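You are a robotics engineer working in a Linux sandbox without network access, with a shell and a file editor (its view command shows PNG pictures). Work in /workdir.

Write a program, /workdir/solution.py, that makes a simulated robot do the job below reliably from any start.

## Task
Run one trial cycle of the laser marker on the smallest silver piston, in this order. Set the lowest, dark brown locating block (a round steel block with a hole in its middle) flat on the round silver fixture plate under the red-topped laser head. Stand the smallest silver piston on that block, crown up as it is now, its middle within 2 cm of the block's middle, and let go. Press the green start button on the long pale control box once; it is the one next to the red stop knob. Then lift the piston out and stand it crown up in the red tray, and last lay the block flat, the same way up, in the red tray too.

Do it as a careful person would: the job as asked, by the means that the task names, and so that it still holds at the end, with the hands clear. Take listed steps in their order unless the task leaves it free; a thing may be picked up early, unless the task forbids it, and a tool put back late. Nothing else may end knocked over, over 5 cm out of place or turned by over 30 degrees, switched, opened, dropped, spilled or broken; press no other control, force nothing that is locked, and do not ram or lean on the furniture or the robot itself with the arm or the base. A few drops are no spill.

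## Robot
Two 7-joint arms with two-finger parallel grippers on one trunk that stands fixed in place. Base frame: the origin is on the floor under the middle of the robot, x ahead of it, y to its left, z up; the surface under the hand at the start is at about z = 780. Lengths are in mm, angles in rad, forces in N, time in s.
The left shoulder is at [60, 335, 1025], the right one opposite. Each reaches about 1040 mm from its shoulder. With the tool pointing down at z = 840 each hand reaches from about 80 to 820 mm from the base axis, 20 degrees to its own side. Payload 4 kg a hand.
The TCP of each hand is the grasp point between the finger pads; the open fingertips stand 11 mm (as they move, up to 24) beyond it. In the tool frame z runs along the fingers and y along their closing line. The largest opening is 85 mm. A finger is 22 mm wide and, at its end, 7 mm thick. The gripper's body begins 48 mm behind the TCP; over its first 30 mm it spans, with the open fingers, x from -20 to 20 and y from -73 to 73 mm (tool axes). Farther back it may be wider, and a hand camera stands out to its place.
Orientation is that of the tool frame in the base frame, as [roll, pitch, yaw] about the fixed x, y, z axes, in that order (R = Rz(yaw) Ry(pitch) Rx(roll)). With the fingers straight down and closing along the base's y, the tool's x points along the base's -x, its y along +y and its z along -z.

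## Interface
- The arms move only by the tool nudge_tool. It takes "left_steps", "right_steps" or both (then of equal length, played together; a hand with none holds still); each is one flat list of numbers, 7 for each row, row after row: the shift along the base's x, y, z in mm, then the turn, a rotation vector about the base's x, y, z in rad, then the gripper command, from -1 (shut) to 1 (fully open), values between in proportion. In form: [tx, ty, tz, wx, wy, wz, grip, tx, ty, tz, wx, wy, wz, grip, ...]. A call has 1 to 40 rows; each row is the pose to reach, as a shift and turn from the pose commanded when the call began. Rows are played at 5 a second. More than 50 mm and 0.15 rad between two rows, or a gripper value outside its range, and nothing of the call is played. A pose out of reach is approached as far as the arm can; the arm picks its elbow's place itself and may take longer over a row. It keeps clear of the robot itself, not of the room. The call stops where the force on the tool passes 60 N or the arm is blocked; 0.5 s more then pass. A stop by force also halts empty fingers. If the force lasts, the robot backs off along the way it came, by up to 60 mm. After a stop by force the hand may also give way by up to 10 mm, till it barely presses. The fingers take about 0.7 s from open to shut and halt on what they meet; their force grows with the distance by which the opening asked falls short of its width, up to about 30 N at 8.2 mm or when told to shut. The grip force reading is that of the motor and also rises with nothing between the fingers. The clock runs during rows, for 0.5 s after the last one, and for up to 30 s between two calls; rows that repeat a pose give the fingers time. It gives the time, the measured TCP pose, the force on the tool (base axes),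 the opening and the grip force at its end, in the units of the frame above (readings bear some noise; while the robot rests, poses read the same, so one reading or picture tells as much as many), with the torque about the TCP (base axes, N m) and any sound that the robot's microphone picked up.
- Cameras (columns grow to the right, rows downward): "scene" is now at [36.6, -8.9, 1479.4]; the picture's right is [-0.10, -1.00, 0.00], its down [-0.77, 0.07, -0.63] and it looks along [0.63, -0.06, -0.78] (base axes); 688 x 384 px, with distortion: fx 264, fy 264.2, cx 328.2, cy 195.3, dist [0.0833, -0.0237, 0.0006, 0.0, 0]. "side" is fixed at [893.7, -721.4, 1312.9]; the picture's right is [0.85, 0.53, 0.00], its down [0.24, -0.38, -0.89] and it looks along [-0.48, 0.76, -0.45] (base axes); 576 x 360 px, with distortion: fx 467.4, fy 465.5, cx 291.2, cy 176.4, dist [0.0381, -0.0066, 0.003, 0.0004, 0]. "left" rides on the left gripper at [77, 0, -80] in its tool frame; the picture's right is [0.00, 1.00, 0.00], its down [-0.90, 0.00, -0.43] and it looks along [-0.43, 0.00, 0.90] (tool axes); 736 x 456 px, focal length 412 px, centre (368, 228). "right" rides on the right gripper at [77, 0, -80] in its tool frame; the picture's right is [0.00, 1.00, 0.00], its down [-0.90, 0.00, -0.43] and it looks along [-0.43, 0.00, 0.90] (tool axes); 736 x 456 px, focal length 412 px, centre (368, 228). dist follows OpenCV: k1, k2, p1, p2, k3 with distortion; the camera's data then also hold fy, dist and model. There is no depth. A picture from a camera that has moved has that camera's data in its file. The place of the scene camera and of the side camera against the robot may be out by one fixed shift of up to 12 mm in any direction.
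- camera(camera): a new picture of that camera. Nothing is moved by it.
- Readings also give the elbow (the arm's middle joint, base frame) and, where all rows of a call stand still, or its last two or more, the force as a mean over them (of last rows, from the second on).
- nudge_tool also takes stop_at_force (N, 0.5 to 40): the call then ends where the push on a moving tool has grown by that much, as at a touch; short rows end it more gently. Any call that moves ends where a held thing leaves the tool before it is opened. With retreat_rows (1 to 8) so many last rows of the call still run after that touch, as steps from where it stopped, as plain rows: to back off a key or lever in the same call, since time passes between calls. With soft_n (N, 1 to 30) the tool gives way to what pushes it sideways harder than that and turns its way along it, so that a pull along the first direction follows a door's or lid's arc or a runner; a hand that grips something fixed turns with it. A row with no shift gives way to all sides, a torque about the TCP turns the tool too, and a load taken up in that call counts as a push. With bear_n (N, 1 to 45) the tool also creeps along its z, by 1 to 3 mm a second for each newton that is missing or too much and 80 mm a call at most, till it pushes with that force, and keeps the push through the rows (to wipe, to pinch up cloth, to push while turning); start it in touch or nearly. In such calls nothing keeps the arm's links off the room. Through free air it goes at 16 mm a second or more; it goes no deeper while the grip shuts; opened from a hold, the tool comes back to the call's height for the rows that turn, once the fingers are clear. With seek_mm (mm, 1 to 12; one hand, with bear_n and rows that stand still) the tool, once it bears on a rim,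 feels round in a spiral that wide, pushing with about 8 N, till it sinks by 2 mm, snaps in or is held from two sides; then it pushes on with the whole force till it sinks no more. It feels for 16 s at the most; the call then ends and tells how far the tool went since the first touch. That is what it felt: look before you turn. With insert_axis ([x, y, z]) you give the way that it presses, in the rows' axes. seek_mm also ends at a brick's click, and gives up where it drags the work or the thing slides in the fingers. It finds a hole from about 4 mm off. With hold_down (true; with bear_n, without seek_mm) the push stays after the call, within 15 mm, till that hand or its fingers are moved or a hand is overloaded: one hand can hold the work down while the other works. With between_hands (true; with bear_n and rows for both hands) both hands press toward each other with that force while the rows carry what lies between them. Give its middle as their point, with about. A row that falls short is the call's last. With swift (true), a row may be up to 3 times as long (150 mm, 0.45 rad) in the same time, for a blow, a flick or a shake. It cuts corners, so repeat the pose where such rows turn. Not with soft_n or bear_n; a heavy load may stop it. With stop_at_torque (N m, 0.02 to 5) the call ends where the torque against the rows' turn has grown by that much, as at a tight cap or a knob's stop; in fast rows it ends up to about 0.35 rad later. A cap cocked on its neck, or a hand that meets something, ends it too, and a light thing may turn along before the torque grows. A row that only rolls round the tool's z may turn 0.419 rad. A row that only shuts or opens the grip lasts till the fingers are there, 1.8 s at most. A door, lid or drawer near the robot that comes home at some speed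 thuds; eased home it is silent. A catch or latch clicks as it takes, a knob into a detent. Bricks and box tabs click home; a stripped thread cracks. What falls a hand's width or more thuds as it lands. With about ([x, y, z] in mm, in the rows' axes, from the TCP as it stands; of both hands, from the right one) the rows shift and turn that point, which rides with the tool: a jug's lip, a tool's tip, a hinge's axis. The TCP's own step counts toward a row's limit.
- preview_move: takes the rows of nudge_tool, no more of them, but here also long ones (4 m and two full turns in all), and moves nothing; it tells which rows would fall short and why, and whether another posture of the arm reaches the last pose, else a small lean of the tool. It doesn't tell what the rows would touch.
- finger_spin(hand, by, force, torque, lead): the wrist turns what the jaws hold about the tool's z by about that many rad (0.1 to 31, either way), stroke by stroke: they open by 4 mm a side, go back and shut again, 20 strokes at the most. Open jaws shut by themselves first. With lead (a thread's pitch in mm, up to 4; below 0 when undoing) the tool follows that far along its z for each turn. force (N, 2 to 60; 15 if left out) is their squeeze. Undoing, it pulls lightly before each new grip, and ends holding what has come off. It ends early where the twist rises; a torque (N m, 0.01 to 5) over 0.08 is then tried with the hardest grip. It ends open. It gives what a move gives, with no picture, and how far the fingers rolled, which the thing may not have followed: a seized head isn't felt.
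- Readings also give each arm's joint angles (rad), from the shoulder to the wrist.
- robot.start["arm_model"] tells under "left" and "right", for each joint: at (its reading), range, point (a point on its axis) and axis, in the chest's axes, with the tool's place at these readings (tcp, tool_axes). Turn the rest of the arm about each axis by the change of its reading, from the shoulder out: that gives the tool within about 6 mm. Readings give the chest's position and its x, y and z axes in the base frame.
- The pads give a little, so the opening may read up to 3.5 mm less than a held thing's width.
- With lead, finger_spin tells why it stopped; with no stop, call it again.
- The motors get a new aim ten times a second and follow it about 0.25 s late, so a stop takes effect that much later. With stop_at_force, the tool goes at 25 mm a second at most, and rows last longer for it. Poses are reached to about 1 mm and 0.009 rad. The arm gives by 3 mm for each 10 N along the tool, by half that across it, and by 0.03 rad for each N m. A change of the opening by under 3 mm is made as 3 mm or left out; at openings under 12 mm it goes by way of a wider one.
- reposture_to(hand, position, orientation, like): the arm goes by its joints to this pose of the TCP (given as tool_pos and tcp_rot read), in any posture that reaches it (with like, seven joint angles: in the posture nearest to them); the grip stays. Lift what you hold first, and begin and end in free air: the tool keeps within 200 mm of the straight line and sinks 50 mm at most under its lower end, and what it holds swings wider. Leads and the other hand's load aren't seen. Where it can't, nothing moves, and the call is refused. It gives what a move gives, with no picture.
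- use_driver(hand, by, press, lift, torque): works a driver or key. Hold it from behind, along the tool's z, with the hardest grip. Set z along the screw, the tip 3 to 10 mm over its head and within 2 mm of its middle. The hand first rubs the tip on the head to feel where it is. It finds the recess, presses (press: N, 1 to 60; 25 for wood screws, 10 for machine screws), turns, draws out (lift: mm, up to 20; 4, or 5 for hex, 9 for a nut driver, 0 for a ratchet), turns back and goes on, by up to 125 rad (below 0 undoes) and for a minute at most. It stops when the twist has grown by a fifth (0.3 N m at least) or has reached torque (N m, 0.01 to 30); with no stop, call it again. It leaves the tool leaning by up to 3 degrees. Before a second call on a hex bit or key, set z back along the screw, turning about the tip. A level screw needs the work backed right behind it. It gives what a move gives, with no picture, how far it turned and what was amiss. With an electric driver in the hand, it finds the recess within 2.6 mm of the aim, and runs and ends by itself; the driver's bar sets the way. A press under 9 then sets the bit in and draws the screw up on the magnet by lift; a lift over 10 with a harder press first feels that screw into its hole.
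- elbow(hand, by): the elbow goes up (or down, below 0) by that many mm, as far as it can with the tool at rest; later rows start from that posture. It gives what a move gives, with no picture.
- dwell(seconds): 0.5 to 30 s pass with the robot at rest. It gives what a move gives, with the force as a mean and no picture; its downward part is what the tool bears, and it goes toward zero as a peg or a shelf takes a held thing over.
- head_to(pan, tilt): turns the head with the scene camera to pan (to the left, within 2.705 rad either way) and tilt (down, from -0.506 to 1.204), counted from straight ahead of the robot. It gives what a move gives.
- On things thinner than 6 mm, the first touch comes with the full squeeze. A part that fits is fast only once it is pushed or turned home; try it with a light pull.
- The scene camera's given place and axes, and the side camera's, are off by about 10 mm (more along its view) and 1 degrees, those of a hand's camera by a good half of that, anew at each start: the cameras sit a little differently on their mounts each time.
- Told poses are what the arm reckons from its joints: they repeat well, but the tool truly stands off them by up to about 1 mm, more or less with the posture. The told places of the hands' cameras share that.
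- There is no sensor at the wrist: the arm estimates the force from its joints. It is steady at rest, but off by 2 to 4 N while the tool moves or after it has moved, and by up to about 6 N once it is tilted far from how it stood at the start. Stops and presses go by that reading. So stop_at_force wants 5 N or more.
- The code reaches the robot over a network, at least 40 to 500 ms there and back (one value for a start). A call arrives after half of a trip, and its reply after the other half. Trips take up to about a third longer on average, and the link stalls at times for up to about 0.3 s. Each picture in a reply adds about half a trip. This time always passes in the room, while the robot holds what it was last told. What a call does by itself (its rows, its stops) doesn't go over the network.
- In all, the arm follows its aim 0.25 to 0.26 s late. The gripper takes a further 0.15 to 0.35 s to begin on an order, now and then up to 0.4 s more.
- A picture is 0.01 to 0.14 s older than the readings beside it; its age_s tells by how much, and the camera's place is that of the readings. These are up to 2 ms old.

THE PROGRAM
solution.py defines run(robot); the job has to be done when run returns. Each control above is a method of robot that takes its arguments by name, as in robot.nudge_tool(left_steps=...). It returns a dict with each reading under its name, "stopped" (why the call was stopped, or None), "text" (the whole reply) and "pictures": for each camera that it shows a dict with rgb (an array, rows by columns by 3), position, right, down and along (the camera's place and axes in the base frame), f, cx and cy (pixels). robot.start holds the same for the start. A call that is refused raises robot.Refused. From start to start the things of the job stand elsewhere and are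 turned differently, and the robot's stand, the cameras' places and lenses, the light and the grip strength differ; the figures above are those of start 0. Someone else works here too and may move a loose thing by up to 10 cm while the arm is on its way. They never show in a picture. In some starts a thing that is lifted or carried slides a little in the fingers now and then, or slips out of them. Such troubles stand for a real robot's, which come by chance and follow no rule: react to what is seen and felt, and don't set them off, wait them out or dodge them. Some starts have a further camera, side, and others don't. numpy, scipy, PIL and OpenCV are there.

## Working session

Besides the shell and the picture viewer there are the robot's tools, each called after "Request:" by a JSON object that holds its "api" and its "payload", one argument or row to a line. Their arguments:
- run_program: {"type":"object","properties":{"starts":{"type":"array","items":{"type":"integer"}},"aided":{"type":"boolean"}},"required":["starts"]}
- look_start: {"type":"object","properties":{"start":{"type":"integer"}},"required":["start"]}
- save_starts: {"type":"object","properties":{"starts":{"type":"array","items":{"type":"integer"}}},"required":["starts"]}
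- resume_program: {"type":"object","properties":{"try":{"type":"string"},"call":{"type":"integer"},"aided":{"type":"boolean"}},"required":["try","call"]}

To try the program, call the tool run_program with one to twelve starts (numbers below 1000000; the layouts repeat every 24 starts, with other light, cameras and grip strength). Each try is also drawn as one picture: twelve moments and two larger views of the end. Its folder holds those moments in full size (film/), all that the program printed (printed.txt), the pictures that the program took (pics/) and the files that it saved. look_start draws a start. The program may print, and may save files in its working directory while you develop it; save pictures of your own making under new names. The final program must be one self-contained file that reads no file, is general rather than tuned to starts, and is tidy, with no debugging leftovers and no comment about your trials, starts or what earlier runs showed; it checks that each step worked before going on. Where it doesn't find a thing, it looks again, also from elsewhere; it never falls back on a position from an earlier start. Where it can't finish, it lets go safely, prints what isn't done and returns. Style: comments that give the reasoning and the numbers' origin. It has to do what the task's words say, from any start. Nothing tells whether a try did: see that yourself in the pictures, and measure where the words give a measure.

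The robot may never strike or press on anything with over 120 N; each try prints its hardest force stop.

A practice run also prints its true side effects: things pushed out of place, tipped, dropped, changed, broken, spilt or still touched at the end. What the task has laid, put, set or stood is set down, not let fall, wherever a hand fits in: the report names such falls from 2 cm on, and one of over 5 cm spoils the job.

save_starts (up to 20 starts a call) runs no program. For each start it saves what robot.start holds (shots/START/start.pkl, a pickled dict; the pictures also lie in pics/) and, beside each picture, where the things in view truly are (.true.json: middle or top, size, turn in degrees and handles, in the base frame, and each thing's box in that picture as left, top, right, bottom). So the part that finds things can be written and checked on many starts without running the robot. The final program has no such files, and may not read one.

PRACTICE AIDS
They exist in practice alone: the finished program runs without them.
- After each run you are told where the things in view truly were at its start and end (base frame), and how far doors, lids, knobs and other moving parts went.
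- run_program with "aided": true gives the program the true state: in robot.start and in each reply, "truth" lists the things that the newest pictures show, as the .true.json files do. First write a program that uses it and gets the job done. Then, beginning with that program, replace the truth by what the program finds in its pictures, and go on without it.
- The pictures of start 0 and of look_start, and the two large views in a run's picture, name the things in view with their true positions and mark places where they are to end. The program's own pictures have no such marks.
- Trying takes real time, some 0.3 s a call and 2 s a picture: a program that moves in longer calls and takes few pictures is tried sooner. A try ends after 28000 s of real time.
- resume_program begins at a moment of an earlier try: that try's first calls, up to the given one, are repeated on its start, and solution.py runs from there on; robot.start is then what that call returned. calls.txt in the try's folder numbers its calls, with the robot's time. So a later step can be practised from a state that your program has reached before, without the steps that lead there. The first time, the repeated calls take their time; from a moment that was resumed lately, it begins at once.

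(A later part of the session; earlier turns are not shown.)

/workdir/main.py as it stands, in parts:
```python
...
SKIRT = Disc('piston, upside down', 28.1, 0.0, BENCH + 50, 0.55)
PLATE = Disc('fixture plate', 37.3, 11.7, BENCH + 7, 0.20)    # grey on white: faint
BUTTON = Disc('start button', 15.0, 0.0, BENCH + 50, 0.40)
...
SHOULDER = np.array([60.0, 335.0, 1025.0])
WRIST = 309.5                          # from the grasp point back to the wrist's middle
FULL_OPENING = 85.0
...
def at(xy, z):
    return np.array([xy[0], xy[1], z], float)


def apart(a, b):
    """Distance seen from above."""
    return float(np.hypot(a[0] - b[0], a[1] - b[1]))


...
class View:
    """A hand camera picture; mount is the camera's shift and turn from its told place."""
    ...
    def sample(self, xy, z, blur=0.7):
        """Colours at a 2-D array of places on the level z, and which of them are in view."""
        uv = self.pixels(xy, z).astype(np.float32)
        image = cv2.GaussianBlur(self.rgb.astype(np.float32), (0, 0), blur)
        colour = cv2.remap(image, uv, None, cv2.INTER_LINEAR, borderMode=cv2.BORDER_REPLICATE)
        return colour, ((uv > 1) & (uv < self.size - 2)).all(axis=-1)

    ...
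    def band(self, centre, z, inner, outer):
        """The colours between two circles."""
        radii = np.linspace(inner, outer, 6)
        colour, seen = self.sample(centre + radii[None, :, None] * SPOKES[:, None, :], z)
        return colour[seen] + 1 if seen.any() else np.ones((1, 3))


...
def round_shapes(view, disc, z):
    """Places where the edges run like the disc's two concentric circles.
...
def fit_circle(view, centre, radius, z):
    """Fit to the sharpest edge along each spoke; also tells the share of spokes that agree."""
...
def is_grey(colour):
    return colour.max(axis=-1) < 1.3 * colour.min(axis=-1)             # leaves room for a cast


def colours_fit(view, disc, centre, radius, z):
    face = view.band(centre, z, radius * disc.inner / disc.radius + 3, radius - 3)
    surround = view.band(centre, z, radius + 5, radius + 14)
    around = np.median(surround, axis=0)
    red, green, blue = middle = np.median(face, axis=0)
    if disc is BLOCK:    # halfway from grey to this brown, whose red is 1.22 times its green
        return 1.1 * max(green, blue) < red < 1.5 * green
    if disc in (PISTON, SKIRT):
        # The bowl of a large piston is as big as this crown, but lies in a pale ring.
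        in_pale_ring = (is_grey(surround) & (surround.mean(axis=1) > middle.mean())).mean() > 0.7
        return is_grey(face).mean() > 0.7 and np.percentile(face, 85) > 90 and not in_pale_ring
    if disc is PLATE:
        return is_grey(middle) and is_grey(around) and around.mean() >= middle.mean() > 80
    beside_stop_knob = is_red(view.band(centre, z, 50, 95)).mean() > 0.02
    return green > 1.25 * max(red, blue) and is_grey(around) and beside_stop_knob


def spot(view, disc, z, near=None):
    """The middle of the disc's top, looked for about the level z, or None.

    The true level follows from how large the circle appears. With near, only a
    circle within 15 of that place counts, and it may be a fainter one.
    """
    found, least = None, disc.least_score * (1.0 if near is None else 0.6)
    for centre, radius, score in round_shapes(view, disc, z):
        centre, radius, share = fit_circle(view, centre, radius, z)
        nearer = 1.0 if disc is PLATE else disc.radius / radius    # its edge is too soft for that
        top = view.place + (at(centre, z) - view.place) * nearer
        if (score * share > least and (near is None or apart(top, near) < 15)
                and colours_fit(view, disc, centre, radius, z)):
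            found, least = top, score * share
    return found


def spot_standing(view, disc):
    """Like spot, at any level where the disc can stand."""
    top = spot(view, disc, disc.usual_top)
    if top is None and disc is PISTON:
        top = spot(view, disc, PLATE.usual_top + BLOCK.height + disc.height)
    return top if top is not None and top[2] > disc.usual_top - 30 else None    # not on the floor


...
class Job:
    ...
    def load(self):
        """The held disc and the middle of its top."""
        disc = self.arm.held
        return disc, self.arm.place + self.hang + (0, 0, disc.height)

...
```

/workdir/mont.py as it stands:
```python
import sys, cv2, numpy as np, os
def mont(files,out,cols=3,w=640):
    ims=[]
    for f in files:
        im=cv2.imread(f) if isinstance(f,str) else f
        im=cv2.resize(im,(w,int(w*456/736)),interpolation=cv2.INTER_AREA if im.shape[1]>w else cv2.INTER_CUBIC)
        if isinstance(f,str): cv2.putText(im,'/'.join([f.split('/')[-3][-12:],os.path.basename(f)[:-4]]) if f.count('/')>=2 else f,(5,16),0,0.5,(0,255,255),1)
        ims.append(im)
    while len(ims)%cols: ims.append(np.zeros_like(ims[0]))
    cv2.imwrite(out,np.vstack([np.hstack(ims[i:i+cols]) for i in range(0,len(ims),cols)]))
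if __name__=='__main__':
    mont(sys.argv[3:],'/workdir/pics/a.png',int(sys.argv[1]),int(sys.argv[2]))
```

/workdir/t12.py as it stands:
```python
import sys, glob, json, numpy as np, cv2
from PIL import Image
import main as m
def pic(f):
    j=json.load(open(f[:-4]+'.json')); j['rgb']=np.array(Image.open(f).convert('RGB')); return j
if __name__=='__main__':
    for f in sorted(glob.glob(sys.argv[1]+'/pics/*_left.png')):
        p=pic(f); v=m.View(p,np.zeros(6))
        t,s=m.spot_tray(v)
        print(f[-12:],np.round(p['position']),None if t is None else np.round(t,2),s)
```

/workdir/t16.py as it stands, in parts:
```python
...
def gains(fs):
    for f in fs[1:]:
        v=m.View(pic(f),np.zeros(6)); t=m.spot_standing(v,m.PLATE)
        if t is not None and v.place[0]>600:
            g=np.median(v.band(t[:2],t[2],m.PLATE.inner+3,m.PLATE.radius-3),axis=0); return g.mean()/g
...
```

```bash
cd /workdir && cat > t17.py <<'EOF'
import pickle, numpy as np, collections, glob
import main as m
from t12 import pic
from t16 import gains
R=pickle.load(open('feat14.pkl','rb'))
rows=[]
for d in sorted(glob.glob('runs/01*')):
    fs=sorted(glob.glob(d+'/pics/*_left.png'))[1:3]
    sc=[max([r['s'] for r in R if r['f']==f and r['k']=='fixture plate' and r['ok'] and r['top'][0]>720 and r['top'][1]>200]+[0]) for f in fs]
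    rows.append((round(max(sc),2),np.round(sc,2).tolist(),d))
for r in sorted(rows)[:8]: print(r)
print('false plates in first pics')
for r in sorted([r for r in R if r['k']=='fixture plate' and r['ok'] and r['s']>.2 and not (r['top'][0]>720 and 230<r['top'][1]<380) and int(r['f'].split('/')[-1][:3])<60],key=lambda r:-r['s'])[:12]: print(r['f'],r['top'].round(),round(r['s'],2))
g=gains(sorted(glob.glob('runs/011_start40/pics/*_left.png')))
for n in (133,216):
    p=pic(f'runs/011_start40/pics/{n}_left.png')
    for gg in (np.ones(3),g):
        v=m.View({**p,'rgb':np.clip(p['rgb']*gg+.5,0,255).astype(np.uint8)},np.zeros(6))
        for z in (828,850,869):
            for c,r,s in m.round_shapes(v,m.PISTON,z):
                c,r,sh=m.fit_circle(v,c,r,z)
                if s*sh>.2: print(n,gg.round(2),z,(v.place+(m.at(c,z)-v.place)*28.1/r).round(),round(s,2),round(sh,2),m.colours_fit(v,m.PISTON,c,r,z))
EOF
python t17.py; python mont.py 2 640 runs/011_start40/pics/{133,216}_left.png
```

```text
(np.float64(0.29), [0.29, 0.25], 'runs/016_start127')
(np.float64(0.3), [0.3, 0.3], 'runs/013_start47')
(np.float64(0.31), [0.31, 0.3], 'runs/012_start43')
(np.float64(0.33), [0.33, 0.29], 'runs/012_start45')
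(np.float64(0.34), [0.31, 0.34], 'runs/015_start116')
(np.float64(0.35), [0.31, 0.35], 'runs/010_start30')
(np.float64(0.35), [0.33, 0.35], 'runs/010_start33')
(np.float64(0.35), [0.34, 0.35], 'runs/016_start125')
false plates in first pics
runs/015_start117/pics/009_left.png [712.  79. 787.] 0.3
runs/016_start126/pics/028_left.png [722. -75. 787.] 0.29
runs/014_start111/pics/036_left.png [706. -87. 787.] 0.27
runs/011_start38/pics/027_left.png [701. -46. 787.] 0.25
runs/011_start38/pics/024_left.png [708. -27. 787.] 0.25
runs/010_start34/pics/009_left.png [705.  85. 787.] 0.25
runs/014_start106/pics/009_left.png [712.  93. 787.] 0.24
runs/014_start108/pics/043_left.png [ 589. -455.  787.] 0.24
runs/015_start113/pics/016_left.png [702. -98. 787.] 0.23
runs/015_start117/pics/038_left.png [288. 168. 787.] 0.23
runs/012_start44/pics/008_left.png [722.  89. 787.] 0.23
runs/014_start111/pics/027_left.png [750.  44. 787.] 0.23
133 [1. 1. 1.] 828 [692. 264. 795.] 0.64 0.64 True
133 [1. 1. 1.] 850 [700. 262. 873.] 0.54 0.98 True
133 [1. 1. 1.] 869 [700. 262. 874.] 0.64 0.98 True
133 [0.98 0.99 1.03] 828 [692. 264. 795.] 0.64 0.67 True
133 [0.98 0.99 1.03] 850 [700. 262. 873.] 0.54 0.98 True
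133 [0.98 0.99 1.03] 869 [700. 262. 874.] 0.64 0.98 True
216 [1. 1. 1.] 828 [ 363. -215.  795.] 0.68 0.6 True
216 [1. 1. 1.] 850 [ 366. -223.  868.] 0.65 0.47 True
216 [1. 1. 1.] 869 [ 366. -222.  876.] 0.79 0.98 True
216 [0.98 0.99 1.03] 828 [ 364. -215.  794.] 0.68 0.71 True
216 [0.98 0.99 1.03] 850 [ 366. -223.  871.] 0.65 0.52 True
216 [0.98 0.99 1.03] 869 [ 366. -222.  876.] 0.79 0.98 True
```

View /workdir/pics/a.png

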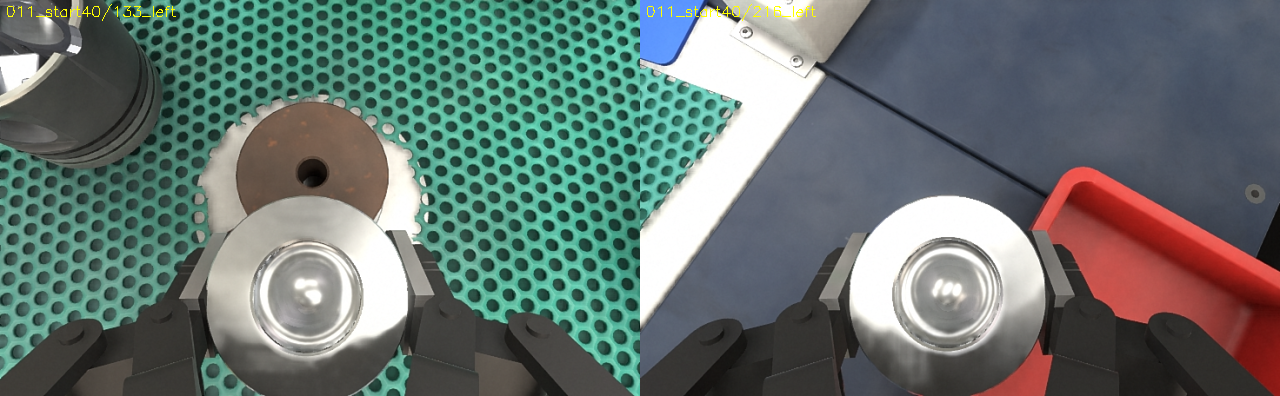

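```bash
cd /workdir && cat > t18.py <<'EOF'
import pickle, numpy as np, collections, glob, cv2
import main as m
from t12 import pic
R=pickle.load(open('feat14.pkl','rb'))
P=[r for r in R if r['k']=='fixture plate' and r['ok'] and r['s']>.15 and int(r['f'].split('/')[-1][:3])<60 and not r['f'].endswith('000_left.png')]
def true(r): return min(abs(r['top'][0]-x) for x in (741,791))<18 and min(abs(r['top'][1]-y) for y in (256,306,356))<18
out={True:[],False:[]}; crops={True:[],False:[]}
for r in P:
    v=m.View(pic(r['f']),np.zeros(6)); c=r['top'][:2]
    c,rad,sh=m.fit_circle(v,c,37.3,787)
    face=v.band(c,787,rad*11.7/37.3+3,rad-3).mean(1); sur=v.band(c,787,rad+5,rad+14).mean(1)
    lo,md,hi=np.percentile(face,(10,50,90))
    out[true(r)].append((r['s'],(hi-lo)/md,np.median(sur)/md,r['hole'].mean()/md,rad))
    g=np.dstack(np.meshgrid(*[np.linspace(-70,70,120)]*2))+c
    im=np.ascontiguousarray(v.sample(g,787)[0].astype(np.uint8)[...,::-1]); cv2.putText(im,f"{r['s']:.2f} {(hi-lo)/md:.2f}",(2,12),0,.4,(0,255,255),1)
    crops[true(r)].append(((hi-lo)/md,im))
np.set_printoptions(precision=2,suppress=True,linewidth=150)
for k in out:
    a=np.array(out[k]); print(k,len(a)); print(np.percentile(a,(0,1,5,50,95,99,100),axis=0))
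T=[im for _,im in sorted(crops[True],key=lambda t:-t[0])[:12]]; F=[im for _,im in sorted(crops[False],key=lambda t:t[0])[:36]]
A=T+F
while len(A)%12: A.append(np.zeros_like(A[0]))
cv2.imwrite('pics/a.png',np.vstack([np.hstack(A[i:i+12]) for i in range(0,len(A),12)]))
EOF
python t18.py
```

```text
True 300
[[ 0.18  0.    1.    0.   35.45]
 [ 0.21  0.05  1.07  0.   35.68]
 [ 0.25  0.06  1.13  0.91 36.08]
 [ 0.39  0.11  1.2   0.98 37.42]
 [ 0.61  0.16  1.25  1.02 39.02]
 [ 0.65  0.19  1.28  1.02 39.5 ]
 [ 0.69  0.2   1.39  1.02 39.82]]
False 64
[[ 0.15  0.13  0.98  0.17 34.55]
 [ 0.15  0.14  0.98  0.17 35.21]
 [ 0.15  0.42  1.03  0.17 35.72]
 [ 0.19  0.84  1.12  0.96 37.3 ]
 [ 0.28  1.07  1.69  2.3  38.48]
 [ 0.38  1.61  1.76  2.65 39.88]
 [ 0.5   2.41  1.79  2.86 41.43]]
```

View /workdir/pics/a.png

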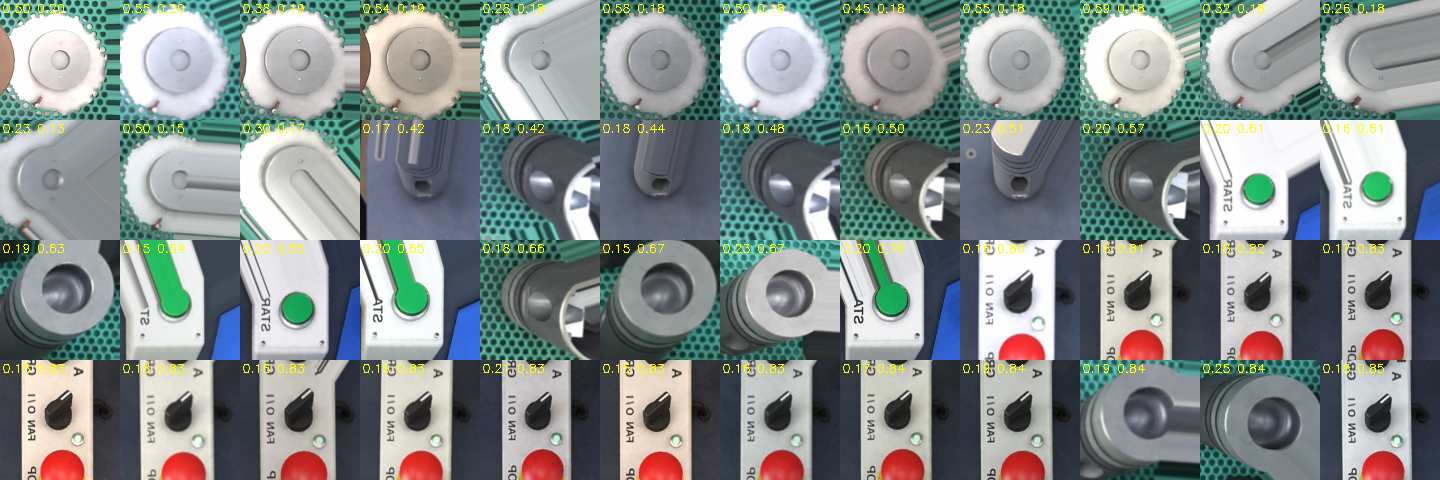

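```bash
cd /workdir && python - <<'EOF'
s=open('main.py').read()
def rep(a,b):
    global s
    assert s.count(a)==1,(s.count(a),a)
    s=s.replace(a,b)
rep("""    if disc is PLATE:
        return is_grey(middle) and is_grey(around) and around.mean() >= middle.mean() > 80
""","""    if disc is PLATE:    # flat, so evenly lit, unlike the bowl of a large piston
        even = np.ptp(np.percentile(face.mean(axis=1), (10, 90))) < 0.3 * middle.mean()
        return even and is_grey(middle) and is_grey(around) and around.mean() >= middle.mean() > 80
""")
rep("BENCH + 7, 0.20)","BENCH + 7, 0.17)")
open('main.py','w').write(s)
EOF
cat > t19.py <<'EOF'
import sys, glob, pickle, numpy as np
import main as m
from t12 import pic
from t16 import gains
from multiprocessing import Pool
def one(d):
    fs=sorted(glob.glob(f'{d}/pics/*_left.png')); g=gains(fs); out=[]
    fs=[f for f in fs[1:] if int(f.split('/')[-1][:3])<62] if '129' not in d else fs[1:]
    for f in fs:
        p=pic(f); v=m.View({**p,'rgb':np.clip(p['rgb']*g+.5,0,255).astype(np.uint8)},np.zeros(6))
        for k in ('BLOCK','PISTON','PLATE','BUTTON'):
            t=m.spot_standing(v,getattr(m,k))
            if t is not None: out.append((d,f,k,t))
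    return out
if __name__=='__main__':
    with Pool(2) as P: R=sum(P.map(one,sorted(glob.glob('runs/01[4-6]*')),1),[])
    pickle.dump(R,open('feat19.pkl','wb'))
    for d in sorted({r[0] for r in R}):
        for k in ('BLOCK','PISTON','PLATE','BUTTON'):
            L=[r for r in R if r[0]==d and r[2]==k]
            if not L: print(d,k,'none'); continue
            md=np.median([r[3] for r in L],0)
            for r in L:
                if m.apart(r[3],md)>22 or abs(r[3][2]-getattr(m,k).usual_top)>22: print(r[1],k,r[3].round(),'median',md.round())
EOF
export OMP_NUM_THREADS=1 OPENBLAS_NUM_THREADS=1; time python t19.py
```

```text
Still running in the background as job /tmp/bash_jobs.1000/7e4343e287bb (pid 6189).
```

```bash
cat /tmp/bash_jobs.1000/7e4343e287bb/stdout | cut -c1-200; cat /tmp/bash_jobs.1000/7e4343e287bb/stderr
```

```text
runs/014_start101/pics/013_left.png PISTON [262. 113. 851.] median [261. 114. 848.]
runs/014_start105/pics/053_left.png PISTON [ 58.  27. 855.] median [261. 228. 821.]
runs/015_start117/pics/020_left.png BUTTON [ 537. -221.  856.] median [ 538. -221.  851.]
runs/016_start125/pics/048_left.png PISTON [ 73.  -1. 868.] median [273. 114. 824.]

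real	11m4.820s
user	20m52.897s
sys	0m23.255s
```

```bash
cd /workdir && python mont.py 2 640 runs/014_start105/pics/053_left.png runs/016_start125/pics/048_left.png runs/014_start101/pics/013_left.png runs/015_start117/pics/020_left.png; cat shim.py | head -60; grep -h "find \['button'\]\|find \['start" runs/01[0-35]*/dev.txt | head -5; python - <<'EOF'
import pickle,numpy as np
R=pickle.load(open('/workdir/feat19.pkl','rb'))
for k in ('BLOCK','PISTON','BUTTON'):
    print(k,np.percentile([r[3][2] for r in R if r[2]==k],(0,1,5,25,50,75,95,99,100)).round())
EOF
```

```text
# ---- development logging (not part of the final program)
import pickle as _pk, time as _tm
_LOG=open('dev.txt','w')
def _say(*a): print(*a,file=_LOG,flush=True)
def _r(v):
    if isinstance(v,np.ndarray): return np.round(v,2 if v.size>3 or abs(v).max()<20 else 1).tolist()
    if isinstance(v,Disc): return v.name
    if isinstance(v,View): return 'V'
    if isinstance(v,(tuple,list)): return [_r(x) for x in v]
    if isinstance(v,(float,np.floating)): return round(float(v),2)
    return v
_N=[0]
def _wrap(o,name,args=True,post=None):
    f=getattr(o,name) if not isinstance(o,dict) else o[name]
    def g(*a,**k):
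        b=a if isinstance(o,dict) else a[1:]
        try: r=f(*a,**k)
        except Exception as e:
            _say('!!',name,_r(b) if args else '',type(e).__name__,e); raise
        _say(name,_r(b) if args else '',{x:_r(y) for x,y in k.items()} if k and args else '','->',_r(r),post(*a) if post else '')
        return r
    if isinstance(o,dict): o[name]=g
    else: setattr(o,name,g)
def _st(a,*_): 
    r=a.reply; return f"@{_r(a.place)} h{a.heading:.2f} t{r['t']} w{r['left_width']} F{r['left_wrist_force']} q{np.round(r['left_joint angles'],2).tolist()} {r.get('stopped') or ''} {r.get('heard') or ''} "+' '.join(x for x in r.get('text','').split('\n') if not x.startswith(('t:','left','right','chest','head','stopped')))
_wrap(Arm,'play',False,_st); _wrap(Arm,'jaws',True,_st); _wrap(Arm,'reposture',True,_st)
for _n in ('spot','spot_tray','spot_upturned_piston','spot_fallen_piston'): _wrap(globals(),_n)
_wrap(globals(),'fit_mount',False); _wrap(globals(),'tray_has_moved',False)
def _pic(j): _N[0]+=1; return f'pic{_N[0]}'
_wrap(Job,'look',True,_pic)
for _n in ('withdraw','pick','set_down','tray_slot','stands_in','transfer','put_aside','press_start','prepare','survey','find','stand_up','free_place'): _wrap(Job,_n)
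_wrap(Job,'route',False); _wrap(Job,'measure_hang',True,lambda j:_r(j.hang))
find ['start button']  -> [538.9, -325.5, 829.7] 
find ['start button']  -> [538.7, -325.4, 829.9] 
find ['start button']  -> [536.2, -275.1, 830.2] 
find ['start button']  -> [536.2, -275.6, 829.4] 
find ['start button']  -> [589.9, -325.4, 831.1] 
BLOCK [795. 797. 803. 807. 813. 819. 828. 830. 832.]
PISTON [810. 811. 817. 822. 826. 834. 842. 853. 868.]
BUTTON [815. 819. 822. 830. 834. 838. 845. 851. 856.]
```

View /workdir/pics/a.png

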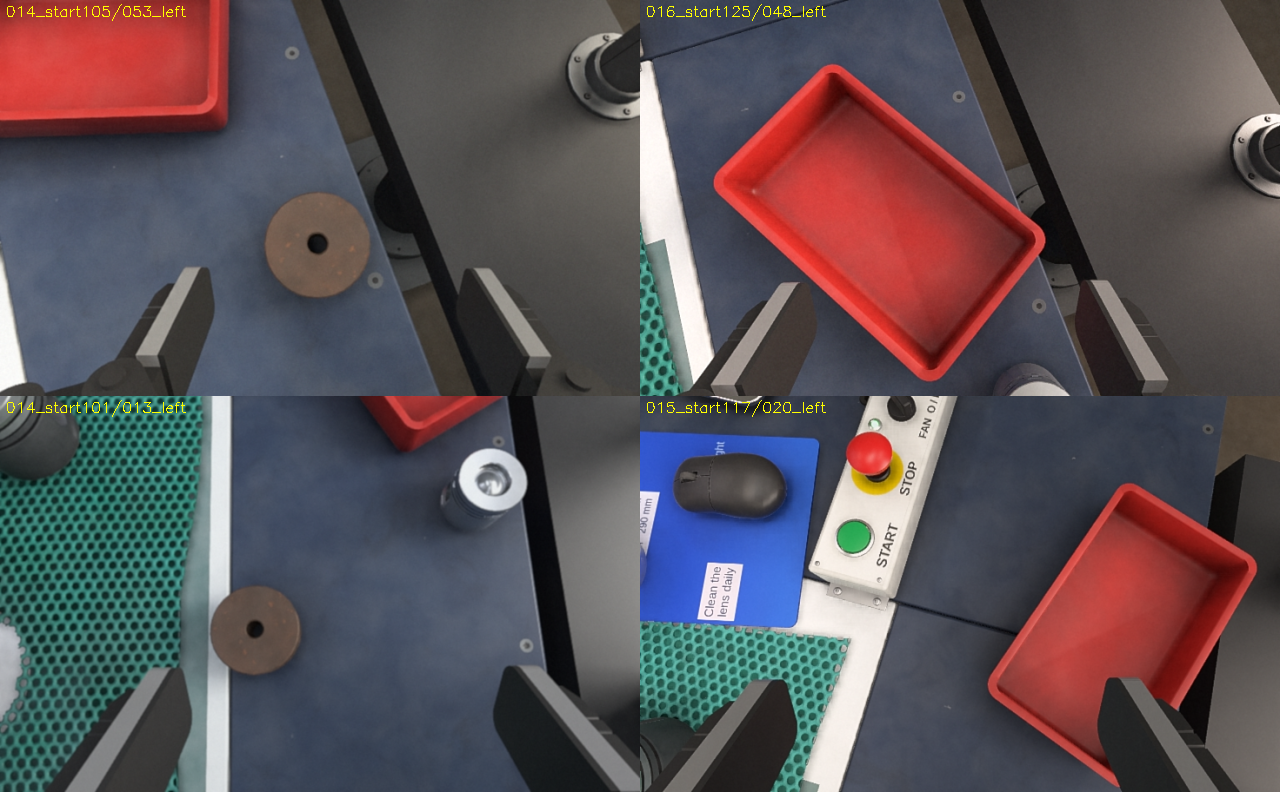

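```bash
cd /workdir && grep -h "find \['start" runs/01[0-35]*/dev.txt | sed 's/.*, //; s/\]//' | sort -n | tr '\n' ' '; echo; python - <<'EOF'
s=open('main.py').read()
def rep(a,b):
    global s
    assert s.count(a)==1,(s.count(a),a)
    s=s.replace(a,b)
rep("""    return top if top is not None and top[2] > disc.usual_top - 30 else None    # not on the floor
""","""    return top if top is not None and top[2] > disc.usual_top - 30 else None    # not on the floor
""")
rep("""        if (score * share > least and (near is None or apart(top, near) < 15)
                and colours_fit(view, disc, centre, radius, z)):
""","""        if (score * share > least and (near is None or apart(top, near) < 15)
                and top[0] > TRUNK_FRONT and colours_fit(view, disc, centre, radius, z)):
""")
rep("""WRIST = 309.5 ""","""TRUNK_FRONT = 150.0                    # round things nearer than this are the robot's own flanges
WRIST = 309.5 """)
open('main.py','w').write(s)
EOF
diff main_v4.py main.py; awk 'length>110' main.py | wc -l; cp main.py solution.py
```

```text
828.0  828.0  828.1  828.4  828.6  828.6  828.9  829.3  829.4  829.4  829.5  829.6  829.6  829.7  829.7  829.8  829.9  829.9  829.9  829.9  830.0  830.1  830.1  830.1  830.2  830.2  830.2  830.2  830.2  830.3  830.3  830.3  830.3  830.3  830.3  830.4  830.4  830.4  830.5  830.5  830.7  830.7  830.8  830.8  830.8  831.0  831.1  831.1  831.1  831.1  831.2  831.3  831.3  831.3  831.4  831.4  831.4  831.6  
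40c40
< PLATE = Disc('fixture plate', 37.3, 11.7, BENCH + 7, 0.20)    # grey on white: faint
---
> PLATE = Disc('fixture plate', 37.3, 11.7, BENCH + 7, 0.17)    # grey on white: faint
50a51
> TRUNK_FRONT = 150.0                    # round things nearer than this are the robot's own flanges
206,207c207,208
<     if disc is BLOCK:
<         return 1.06 * green < red < 1.5 * green and red > 1.05 * blue
---
>     if disc is BLOCK:    # halfway from grey to this brown, whose red is 1.22 times its green
>         return 1.1 * max(green, blue) < red < 1.5 * green
212,213c213,215
<     if disc is PLATE:
<         return is_grey(middle) and is_grey(around) and around.mean() >= middle.mean() > 80
---
>     if disc is PLATE:    # flat, so evenly lit, unlike the bowl of a large piston
>         even = np.ptp(np.percentile(face.mean(axis=1), (10, 90))) < 0.3 * middle.mean()
>         return even and is_grey(middle) and is_grey(around) and around.mean() >= middle.mean() > 80
230c232
<                 and colours_fit(view, disc, centre, radius, z)):
---
>                 and top[0] > TRUNK_FRONT and colours_fit(view, disc, centre, radius, z)):
578a581
>         self.gains = np.ones(3)
660c663,665
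<         return View(self.robot.camera(camera='left')['pictures']['left'], self.mount)
---
>         picture = self.robot.camera(camera='left')['pictures']['left']
>         balanced = np.clip(picture['rgb'] * self.gains + 0.5, 0, 255).astype(np.uint8)
>         return View({**picture, 'rgb': balanced}, self.mount)
750a756,766
>     def balance_colours(self):
>         """Take out the camera's cast by the plate, which is plain grey.
> 
>         The plate is as large as the block, and a warm cast makes it look brown.
>         So whatever else was noted before this does not count.
>         """
>         plate = self.find(PLATE)
>         grey = np.median(self.look().band(plate[:2], plate[2], PLATE.inner + 3, PLATE.radius - 3), axis=0)
>         self.gains *= grey.mean() / grey
>         self.tops = {PLATE: plate}
> 
782a799
>         self.balance_colours()
786c803
<         self.arm.wrist_limit = self.find(PLATE)[0] - WRIST_FRONT
---
>         self.arm.wrist_limit = self.tops[PLATE][0] - WRIST_FRONT
0
```

Request:
{"api": "run_program", "payload": {
  "starts": [129,132,133,134,135,136,137,138],
  "aided": false
}}

```text
start 129: the program ran to its end; ended at 321 s after 258 calls; force stops 0; side effects: none; picture: runs/017_start129/film.png
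truly, at the start (base frame, mm): low dark locating block middle [264.0, 61.0, 797.0], turned -159.0 degrees; marking fixture top [741.0, 306.0, 781.0], turned -90.0 degrees; small silver piston middle [266.0, 230.0, 804.0], turned 157.0 degrees; green start button middle [538.0, -275.0, 826.0], slid to -0.0 (shut 0.0, open 2.0); reject tray top [388.0, -144.0, 784.0], turned 163.0 degrees; red stop knob middle [538.0, -341.0, 852.0], slid to 0.0 (shut 0.0, open 7.0); red reject tray middle [388.0, -144.0, 802.0], turned 163.0 degrees; extractor switch middle [535.0, -408.0, 834.0], turned to 40.0 degrees (shut -40.0, open 40.0); grade dial middle [535.0, -472.0, 834.0], turned to -45.0 degrees (shut -45.0, open 45.0); dark piston middle [657.0, -37.0, 822.0], turned 28.0 degrees; computer mouse middle [685.0, -300.0, 802.0], turned -78.0 degrees
truly, at the end (base frame, mm): low dark locating block middle [440.0, -161.0, 801.0], turned -67.0 degrees; marking fixture top [741.0, 306.0, 781.0], turned -90.0 degrees; small silver piston middle [355.0, -134.0, 808.0], turned 158.0 degrees; green start button middle [538.0, -275.0, 826.0], slid to -0.0 (shut 0.0, open 2.0); reject tray top [388.0, -144.0, 784.0], turned 163.0 degrees; dark piston middle [657.0, -37.0, 822.0], turned 28.0 degrees; dark piston middle [684.0, 84.0, 822.0], turned -75.0 degrees; red reject tray middle [388.0, -144.0, 802.0], turned 163.0 degrees; dark piston middle [781.0, -10.0, 822.0], turned 10.0 degrees; red stop knob middle [538.0, -341.0, 852.0], slid to 0.0 (shut 0.0, open 7.0); silver piston middle [783.0, -190.0, 821.0], turned -30.0 degrees; route card middle [866.0, -6.0, 784.0], its own corners [[822.0, 43.0, 784.0], [840.0, -67.0, 784.0], [911.0, -56.0, 784.0], [893.0, 55.0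, 784.0]], 100% lying open
truly, parts that move: green start button slides from 0 (shut) to 2 (open) mm: -0 at the start, -0 to 2.5 on the way, -0 at the end; red stop knob slides from 0 (shut) to 7 (open) mm: 0 at the start, 0 to 0 on the way, 0 at the end; extractor switch turns from -40 (shut) to 40 (open) degrees: 40 at the start, 40 to 40 on the way, 40 at the end; grade dial turns from -45 (shut) to 45 (open) degrees: -45 at the start, -45 to -45 on the way, -45 at the end; laser head slides from 0 (shut) to 60 (open) mm: -0 at the start, -0 to -0 on the way, -0 at the end; blue reset button slides from 0 (shut) to 2 (open) mm: -0 at the start, -0 to -0 on the way, -0 at the end; power button slides from 0 (shut) to 2 (open) mm: -0 at the start, -0 to -0 on the way, -0 at the end; bench scale tare button slides from 0 (shut) to 2 (open) mm: -0 at the start, -0 to -0 on the way, -0 at the end
The trial cycle is done.

start 132: the program ran to its end; ended at 342 s after 260 calls; force stops 0; side effects: none; picture: runs/017_start132/film.png
truly, at the start (base frame, mm): low dark locating block middle [457.0, 279.0, 797.0], turned 167.0 degrees; marking fixture top [791.0, 356.0, 781.0], turned -90.0 degrees; small silver piston middle [535.0, 400.0, 804.0], turned -36.0 degrees; green start button middle [588.0, -225.0, 826.0], slid to -0.0 (shut 0.0, open 2.0); reject tray top [390.0, -187.0, 784.0], turned 132.0 degrees; red reject tray middle [390.0, -187.0, 802.0], turned 132.0 degrees; red stop knob middle [588.0, -291.0, 852.0], slid to 0.0 (shut 0.0, open 7.0); dark piston middle [707.0, 13.0, 822.0], turned 28.0 degrees; extractor switch middle [585.0, -358.0, 834.0], turned to 40.0 degrees (shut -40.0, open 40.0); dark piston middle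 [734.0, 134.0, 822.0], turned -75.0 degrees
truly, at the end (base frame, mm): low dark locating block middle [355.0, -146.0, 801.0], turned 168.0 degrees; small silver piston middle [414.0, -214.0, 808.0], turned -170.0 degrees; green start button middle [588.0, -225.0, 826.0], slid to -0.0 (shut 0.0, open 2.0); reject tray top [390.0, -187.0, 784.0], turned 132.0 degrees; dark piston middle [707.0, 13.0, 822.0], turned 28.0 degrees; dark piston middle [734.0, 134.0, 822.0], turned -75.0 degrees; red reject tray middle [390.0, -187.0, 802.0], turned 132.0 degrees; dark piston middle [831.0, 40.0, 822.0], turned 10.0 degrees; red stop knob middle [588.0, -291.0, 852.0], slid to 0.0 (shut 0.0, open 7.0); computer mouse middle [735.0, -250.0, 802.0], turned -78.0 degrees; silver piston middle [833.0, -140.0, 821.0], turned -30.0 degrees; blue mouse mat middle [775.0, -207.0, 781.0], turned -78.0 degrees
truly, parts that move: green start button slides from 0 (shut) to 2 (open) mm: -0 at the start, -0 to 2.5 on the way, -0 at the end; red stop knob slides from 0 (shut) to 7 (open) mm: 0 at the start, 0 to 0 on the way, 0 at the end; extractor switch turns from -40 (shut) to 40 (open) degrees: 40 at the start, 40 to 40 on the way, 40 at the end; laser head slides from 0 (shut) to 60 (open) mm: -0 at the start, -0 to -0 on the way, -0 at the end; grade dial turns from -45 (shut) to 45 (open) degrees: -45 at the start, -45 to -45 on the way, -45 at the end; blue reset button slides from 0 (shut) to 2 (open) mm: -0 at the start, -0 to -0 on the way, -0 at the end; bench scale tare button slides from 0 (shut) to 2 (open) mm: -0 at the start, -0 to -0 on the way, -0 at the end; power button slides from 0 (shut) to 2 (open) mm: -0 at the start, -0 to -0 on the way, -0 at the end
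The trial cycle is done.

start 133: the program ran to its end; ended at 428 s after 318 calls; force stops 0; side effects: none; picture: runs/017_start133/film.png
truly, at the start (base frame, mm): low dark locating block middle [524.0, 220.0, 797.0], turned -54.0 degrees; marking fixture top [791.0, 306.0, 781.0], turned -90.0 degrees; small silver piston middle [316.0, 143.0, 804.0], turned 147.0 degrees; green start button middle [588.0, -275.0, 826.0], slid to -0.0 (shut 0.0, open 2.0); reject tray top [367.0, -230.0, 784.0], turned -57.0 degrees; red reject tray middle [367.0, -230.0, 802.0], turned -57.0 degrees; red stop knob middle [588.0, -341.0, 852.0], slid to 0.0 (shut 0.0, open 7.0); extractor switch middle [585.0, -407.0, 834.0], turned to 40.0 degrees (shut -40.0, open 40.0); grade dial middle [585.0, -472.0, 834.0], turned to -45.0 degrees (shut -45.0, open 45.0)
truly, at the end (base frame, mm): low dark locating block middle [339.0, -189.0, 801.0], turned -94.0 degrees; marking fixture top [791.0, 306.0, 781.0], turned -90.0 degrees; small silver piston middle [388.0, -264.0, 808.0], turned 28.0 degrees; green start button middle [588.0, -275.0, 826.0], slid to -0.0 (shut 0.0, open 2.0); reject tray top [367.0, -230.0, 784.0], turned -57.0 degrees; dark piston middle [707.0, -37.0, 822.0], turned 28.0 degrees; dark piston middle [734.0, 84.0, 822.0], turned -75.0 degrees; red reject tray middle [367.0, -230.0, 802.0], turned -57.0 degrees; dark piston middle [831.0, -10.0, 822.0], turned 10.0 degrees; red stop knob middle [588.0, -341.0, 852.0], slid to 0.0 (shut 0.0, open 7.0)
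truly, parts that move: green start button slides from 0 (shut) to 2 (open) mm: -0 at the start, -0 to 2.5 on the way, -0 at the end; red stop knob slides from 0 (shut) to 7 (open) mm: 0 at the start, 0 to 0 on the way, 0 at the end; extractor switch turns from -40 (shut) to 40 (open) degrees: 40 at the start, 40 to 40 on the way, 40 at the end; grade dial turns from -45 (shut) to 45 (open) degrees: -45 at the start, -45 to -45 on the way, -45 at the end; laser head slides from 0 (shut) to 60 (open) mm: -0 at the start, -0 to -0 on the way, -0 at the end; blue reset button slides from 0 (shut) to 2 (open) mm: -0 at the start, -0 to -0 on the way, -0 at the end; power button slides from 0 (shut) to 2 (open) mm: -0 at the start, -0 to -0 on the way, -0 at the end; bench scale tare button slides from 0 (shut) to 2 (open) mm: -0 at the start, -0 to -0 on the way, -0 at the end
The trial cycle is done.

start 134: the program ran to its end; ended at 341 s after 261 calls; force stops 0; side effects: none; picture: runs/017_start134/film.png
truly, at the start (base frame, mm): low dark locating block middle [489.0, -89.0, 797.0], turned -155.0 degrees; marking fixture top [741.0, 306.0, 781.0], turned -90.0 degrees; small silver piston middle [281.0, 164.0, 804.0], turned -128.0 degrees; green start button middle [538.0, -275.0, 826.0], slid to -0.0 (shut 0.0, open 2.0); reject tray top [313.0, -302.0, 784.0], turned 145.0 degrees; red stop knob middle [538.0, -341.0, 852.0], slid to 0.0 (shut 0.0, open 7.0); red reject tray middle [313.0, -302.0, 802.0], turned 145.0 degrees; extractor switch middle [535.0, -408.0, 834.0], turned to 40.0 degrees (shut -40.0, open 40.0); dark piston middle [657.0, -37.0, 822.0], turned 28.0 degrees; grade dial middle [535.0, -472.0, 834.0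], turned to -45.0 degrees (shut -45.0, open 45.0); computer mouse middle [685.0, -300.0, 802.0], turned -78.0 degrees
truly, at the end (base frame, mm): low dark locating block middle [268.0, -273.0, 801.0], turned -148.0 degrees; marking fixture top [741.0, 306.0, 781.0], turned -90.0 degrees; small silver piston middle [343.0, -322.0, 808.0], turned -131.0 degrees; green start button middle [538.0, -275.0, 826.0], slid to -0.0 (shut 0.0, open 2.0); reject tray top [313.0, -302.0, 784.0], turned 145.0 degrees; dark piston middle [657.0, -37.0, 822.0], turned 28.0 degrees; dark piston middle [684.0, 84.0, 822.0], turned -75.0 degrees; dark piston middle [781.0, -10.0, 822.0], turned 10.0 degrees; red stop knob middle [538.0, -341.0, 852.0], slid to 0.0 (shut 0.0, open 7.0); silver piston middle [783.0, -190.0, 821.0], turned -30.0 degrees; route card middle [866.0, -6.0, 784.0], its own corners [[822.0, 43.0, 784.0], [840.0, -67.0, 784.0], [911.0, -56.0, 784.0], [893.0, 55.0, 784.0]], 100% lying open; red reject tray middle [313.0, -302.0, 802.0], turned 145.0 degrees
truly, parts that move: green start button slides from 0 (shut) to 2 (open) mm: -0 at the start, -0 to 2.4 on the way, -0 at the end; red stop knob slides from 0 (shut) to 7 (open) mm: 0 at the start, 0 to 0 on the way, 0 at the end; extractor switch turns from -40 (shut) to 40 (open) degrees: 40 at the start, 40 to 40 on the way, 40 at the end; grade dial turns from -45 (shut) to 45 (open) degrees: -45 at the start, -45 to -45 on the way, -45 at the end; laser head slides from 0 (shut) to 60 (open) mm: -0 at the start, -0 to -0 on the way, -0 at the end; blue reset button slides from 0 (shut) to 2 (open) mm: -0 at the start, -0 to -0 on the way, -0 at the end; bench scale tare button slides from 0 (shut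) to 2 (open) mm: -0 at the start, -0 to -0 on the way, -0 at the end; power button slides from 0 (shut) to 2 (open) mm: -0 at the start, -0 to -0 on the way, -0 at the end
The trial cycle is done.

start 135: the program ran to its end; ended at 358 s after 298 calls; force stops 0; side effects: none; picture: runs/017_start135/film.png
truly, at the start (base frame, mm): low dark locating block middle [482.0, -70.0, 797.0], turned -149.0 degrees; marking fixture top [741.0, 256.0, 781.0], turned -90.0 degrees; small silver piston middle [392.0, 287.0, 804.0], turned 82.0 degrees; green start button middle [538.0, -325.0, 826.0], slid to -0.0 (shut 0.0, open 2.0); reject tray top [396.0, -255.0, 784.0], turned 42.0 degrees; red reject tray middle [396.0, -255.0, 802.0], turned 42.0 degrees; dark piston middle [684.0, 34.0, 822.0], turned -75.0 degrees; red stop knob middle [538.0, -391.0, 852.0], slid to 0.0 (shut 0.0, open 7.0); dark piston middle [657.0, -87.0, 822.0], turned 28.0 degrees; extractor switch middle [535.0, -458.0, 834.0], turned to 40.0 degrees (shut -40.0, open 40.0)
truly, at the end (base frame, mm): low dark locating block middle [437.0, -219.0, 801.0], turned 118.0 degrees; marking fixture top [741.0, 256.0, 781.0], turned -90.0 degrees; small silver piston middle [370.0, -280.0, 808.0], turned 89.0 degrees; green start button middle [538.0, -325.0, 826.0], slid to -0.0 (shut 0.0, open 2.0); reject tray top [396.0, -255.0, 784.0], turned 42.0 degrees; dark piston middle [684.0, 34.0, 822.0], turned -75.0 degrees; dark piston middle [657.0, -87.0, 822.0], turned 28.0 degrees; dark piston middle [781.0, -60.0, 822.0], turned 10.0 degrees; red reject tray middle [396.0, -255.0, 802.0], turned 42.0 degrees; blue reset button middle [538.0, -581.0, 826.0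], slid to -0.0 (shut 0.0, open 2.0); grade dial middle [535.0, -522.0, 834.0], turned to -45.0 degrees (shut -45.0, open 45.0)
truly, parts that move: green start button slides from 0 (shut) to 2 (open) mm: -0 at the start, -0 to 2.5 on the way, -0 at the end; red stop knob slides from 0 (shut) to 7 (open) mm: 0 at the start, 0 to 0 on the way, 0 at the end; extractor switch turns from -40 (shut) to 40 (open) degrees: 40 at the start, 40 to 40 on the way, 40 at the end; blue reset button slides from 0 (shut) to 2 (open) mm: -0 at the start, -0 to -0 on the way, -0 at the end; grade dial turns from -45 (shut) to 45 (open) degrees: -45 at the start, -45 to -45 on the way, -45 at the end; laser head slides from 0 (shut) to 60 (open) mm: -0 at the start, -0 to -0 on the way, -0 at the end; bench scale tare button slides from 0 (shut) to 2 (open) mm: -0 at the start, -0 to -0 on the way, -0 at the end; keyboard drawer slides from 0 (shut) to 240 (open) mm: 0 at the start, 0 to 0 on the way, 0 at the end
The trial cycle is done.

start 136: the program ran to its end; ended at 432 s after 321 calls; force stops 0; side effects: none; picture: runs/017_start136/film.png
truly, at the start (base frame, mm): low dark locating block middle [382.0, 92.0, 797.0], turned 24.0 degrees; marking fixture top [741.0, 256.0, 781.0], turned -90.0 degrees; small silver piston middle [467.0, 328.0, 804.0], turned 129.0 degrees; green start button middle [538.0, -325.0, 826.0], slid to -0.0 (shut 0.0, open 2.0); reject tray top [272.0, -182.0, 784.0], turned 90.0 degrees; red reject tray middle [272.0, -182.0, 802.0], turned 90.0 degrees; red stop knob middle [538.0, -391.0, 852.0], slid to 0.0 (shut 0.0, open 7.0); dark piston middle [657.0, -87.0, 822.0], turned 28.0 degrees; extractor switch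 middle [535.0, -458.0, 834.0], turned to 40.0 degrees (shut -40.0, open 40.0); computer mouse middle [685.0, -350.0, 802.0], turned -78.0 degrees; dark piston middle [684.0, 34.0, 822.0], turned -75.0 degrees; grade dial middle [535.0, -522.0, 834.0], turned to -45.0 degrees (shut -45.0, open 45.0)
truly, at the end (base frame, mm): low dark locating block middle [272.0, -140.0, 801.0], turned 32.0 degrees; marking fixture top [741.0, 256.0, 781.0], turned -90.0 degrees; small silver piston middle [273.0, -237.0, 808.0], turned 103.0 degrees; green start button middle [538.0, -325.0, 826.0], slid to -0.0 (shut 0.0, open 2.0); reject tray top [272.0, -182.0, 784.0], turned 90.0 degrees; dark piston middle [684.0, 34.0, 822.0], turned -75.0 degrees; dark piston middle [657.0, -87.0, 822.0], turned 28.0 degrees; dark piston middle [781.0, -60.0, 822.0], turned 10.0 degrees; red reject tray middle [272.0, -182.0, 802.0], turned 90.0 degrees; blue reset button middle [538.0, -581.0, 826.0], slid to -0.0 (shut 0.0, open 2.0); grade dial middle [535.0, -522.0, 834.0], turned to -45.0 degrees (shut -45.0, open 45.0)
truly, parts that move: green start button slides from 0 (shut) to 2 (open) mm: -0 at the start, -0 to 2.5 on the way, -0 at the end; red stop knob slides from 0 (shut) to 7 (open) mm: 0 at the start, 0 to 0 on the way, 0 at the end; extractor switch turns from -40 (shut) to 40 (open) degrees: 40 at the start, 40 to 40 on the way, 40 at the end; grade dial turns from -45 (shut) to 45 (open) degrees: -45 at the start, -45 to -45 on the way, -45 at the end; blue reset button slides from 0 (shut) to 2 (open) mm: -0 at the start, -0 to -0 on the way, -0 at the end; laser head slides from 0 (shut) to 60 (open) mm: -0 at the start, -0 to -0 on the way, -0 at the end; bench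 scale tare button slides from 0 (shut) to 2 (open) mm: -0 at the start, -0 to -0 on the way, -0 at the end; power button slides from 0 (shut) to 2 (open) mm: -0 at the start, -0 to -0 on the way, -0 at the end
The trial cycle is done.

start 137: the program ran to its end; ended at 482 s after 304 calls; force stops 0; side effects: none; picture: runs/017_start137/film.png
truly, at the start (base frame, mm): low dark locating block middle [486.0, 239.0, 797.0], turned -125.0 degrees; marking fixture top [741.0, 256.0, 781.0], turned -90.0 degrees; small silver piston middle [333.0, 161.0, 804.0], turned 50.0 degrees; green start button middle [538.0, -325.0, 826.0], slid to -0.0 (shut 0.0, open 2.0); reject tray top [310.0, -87.0, 784.0], turned 25.0 degrees; red stop knob middle [538.0, -391.0, 852.0], slid to 0.0 (shut 0.0, open 7.0); red reject tray middle [310.0, -87.0, 802.0], turned 25.0 degrees; dark piston middle [657.0, -87.0, 822.0], turned 28.0 degrees; extractor switch middle [535.0, -458.0, 834.0], turned to 40.0 degrees (shut -40.0, open 40.0); dark piston middle [684.0, 34.0, 822.0], turned -75.0 degrees
truly, at the end (base frame, mm): low dark locating block middle [361.0, -63.0, 801.0], turned 122.0 degrees; small silver piston middle [277.0, -103.0, 808.0], turned 76.0 degrees; green start button middle [538.0, -325.0, 826.0], slid to -0.0 (shut 0.0, open 2.0); reject tray top [310.0, -87.0, 784.0], turned 25.0 degrees; dark piston middle [684.0, 34.0, 822.0], turned -75.0 degrees; dark piston middle [657.0, -87.0, 822.0], turned 28.0 degrees; red reject tray middle [310.0, -87.0, 802.0], turned 25.0 degrees; dark piston middle [781.0, -60.0, 822.0], turned 10.0 degrees; blue reset button middle [538.0, -581.0, 826.0], slid to -0.0 (shut 0.0, open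 2.0); grade dial middle [535.0, -522.0, 834.0], turned to -45.0 degrees (shut -45.0, open 45.0)
truly, parts that move: green start button slides from 0 (shut) to 2 (open) mm: -0 at the start, -0 to 2.5 on the way, -0 at the end; red stop knob slides from 0 (shut) to 7 (open) mm: 0 at the start, 0 to 0 on the way, 0 at the end; extractor switch turns from -40 (shut) to 40 (open) degrees: 40 at the start, 40 to 40 on the way, 40 at the end; blue reset button slides from 0 (shut) to 2 (open) mm: -0 at the start, -0 to -0 on the way, -0 at the end; grade dial turns from -45 (shut) to 45 (open) degrees: -45 at the start, -45 to -45 on the way, -45 at the end; laser head slides from 0 (shut) to 60 (open) mm: -0 at the start, -0 to -0 on the way, -0 at the end; bench scale tare button slides from 0 (shut) to 2 (open) mm: -0 at the start, -0 to -0 on the way, -0 at the end; power button slides from 0 (shut) to 2 (open) mm: -0 at the start, -0 to -0 on the way, -0 at the end
The trial cycle is done.

start 138: the program ran to its end; ended at 329 s after 256 calls; force stops 0; side effects: none; picture: runs/017_start138/film.png
truly, at the start (base frame, mm): low dark locating block middle [339.0, 329.0, 797.0], turned 126.0 degrees; marking fixture top [741.0, 356.0, 781.0], turned -90.0 degrees; small silver piston middle [290.0, 165.0, 804.0], turned -149.0 degrees; green start button middle [538.0, -225.0, 826.0], slid to -0.0 (shut 0.0, open 2.0); reject tray top [326.0, -195.0, 784.0], turned 50.0 degrees; red reject tray middle [326.0, -195.0, 802.0], turned 50.0 degrees; red stop knob middle [538.0, -291.0, 852.0], slid to 0.0 (shut 0.0, open 7.0); dark piston middle [684.0, 134.0, 822.0], turned -75.0 degrees; dark piston middle [657.0, 13.0, 822.0],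 turned 28.0 degrees; extractor switch middle [535.0, -358.0, 834.0], turned to 40.0 degrees (shut -40.0, open 40.0)
truly, at the end (base frame, mm): low dark locating block middle [358.0, -159.0, 801.0], turned 73.0 degrees; marking fixture top [741.0, 356.0, 781.0], turned -90.0 degrees; small silver piston middle [301.0, -227.0, 808.0], turned -93.0 degrees; green start button middle [538.0, -225.0, 826.0], slid to -0.0 (shut 0.0, open 2.0); reject tray top [326.0, -195.0, 784.0], turned 50.0 degrees; dark piston middle [657.0, 13.0, 822.0], turned 28.0 degrees; dark piston middle [684.0, 134.0, 822.0], turned -75.0 degrees; dark piston middle [781.0, 40.0, 822.0], turned 10.0 degrees; red reject tray middle [326.0, -195.0, 802.0], turned 50.0 degrees; red stop knob middle [538.0, -291.0, 852.0], slid to 0.0 (shut 0.0, open 7.0); silver piston middle [783.0, -140.0, 821.0], turned -30.0 degrees; computer mouse middle [685.0, -250.0, 802.0], turned -78.0 degrees; blue mouse mat middle [725.0, -207.0, 781.0], turned -78.0 degrees; big silver piston middle [857.0, -69.0, 828.0], turned -123.0 degrees; route card middle [867.0, 44.0, 784.0], its own corners [[822.0, 93.0, 784.0], [840.0, -17.0, 784.0], [911.0, -6.0, 784.0], [893.0, 105.0, 784.0]], 100% lying open; extractor switch middle [535.0, -358.0, 834.0], turned to 40.0 degrees (shut -40.0, open 40.0)
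truly, parts that move: green start button slides from 0 (shut) to 2 (open) mm: -0 at the start, -0 to 2.5 on the way, -0 at the end; red stop knob slides from 0 (shut) to 7 (open) mm: 0 at the start, 0 to 0 on the way, 0 at the end; extractor switch turns from -40 (shut) to 40 (open) degrees: 40 at the start, 40 to 40 on the way, 40 at the end; laser head slides from 0 (shut) to 60 (open) mm: -0 at the start, -0 to -0 on the way, -0 at the end; grade dial turns from -45 (shut) to 45 (open) degrees: -45 at the start, -45 to -45 on the way, -45 at the end; blue reset button slides from 0 (shut) to 2 (open) mm: -0 at the start, -0 to -0 on the way, -0 at the end; bench scale tare button slides from 0 (shut) to 2 (open) mm: -0 at the start, -0 to -0 on the way, -0 at the end; power button slides from 0 (shut) to 2 (open) mm: -0 at the start, -0 to -0 on the way, -0 at the end
The trial cycle is done.
```

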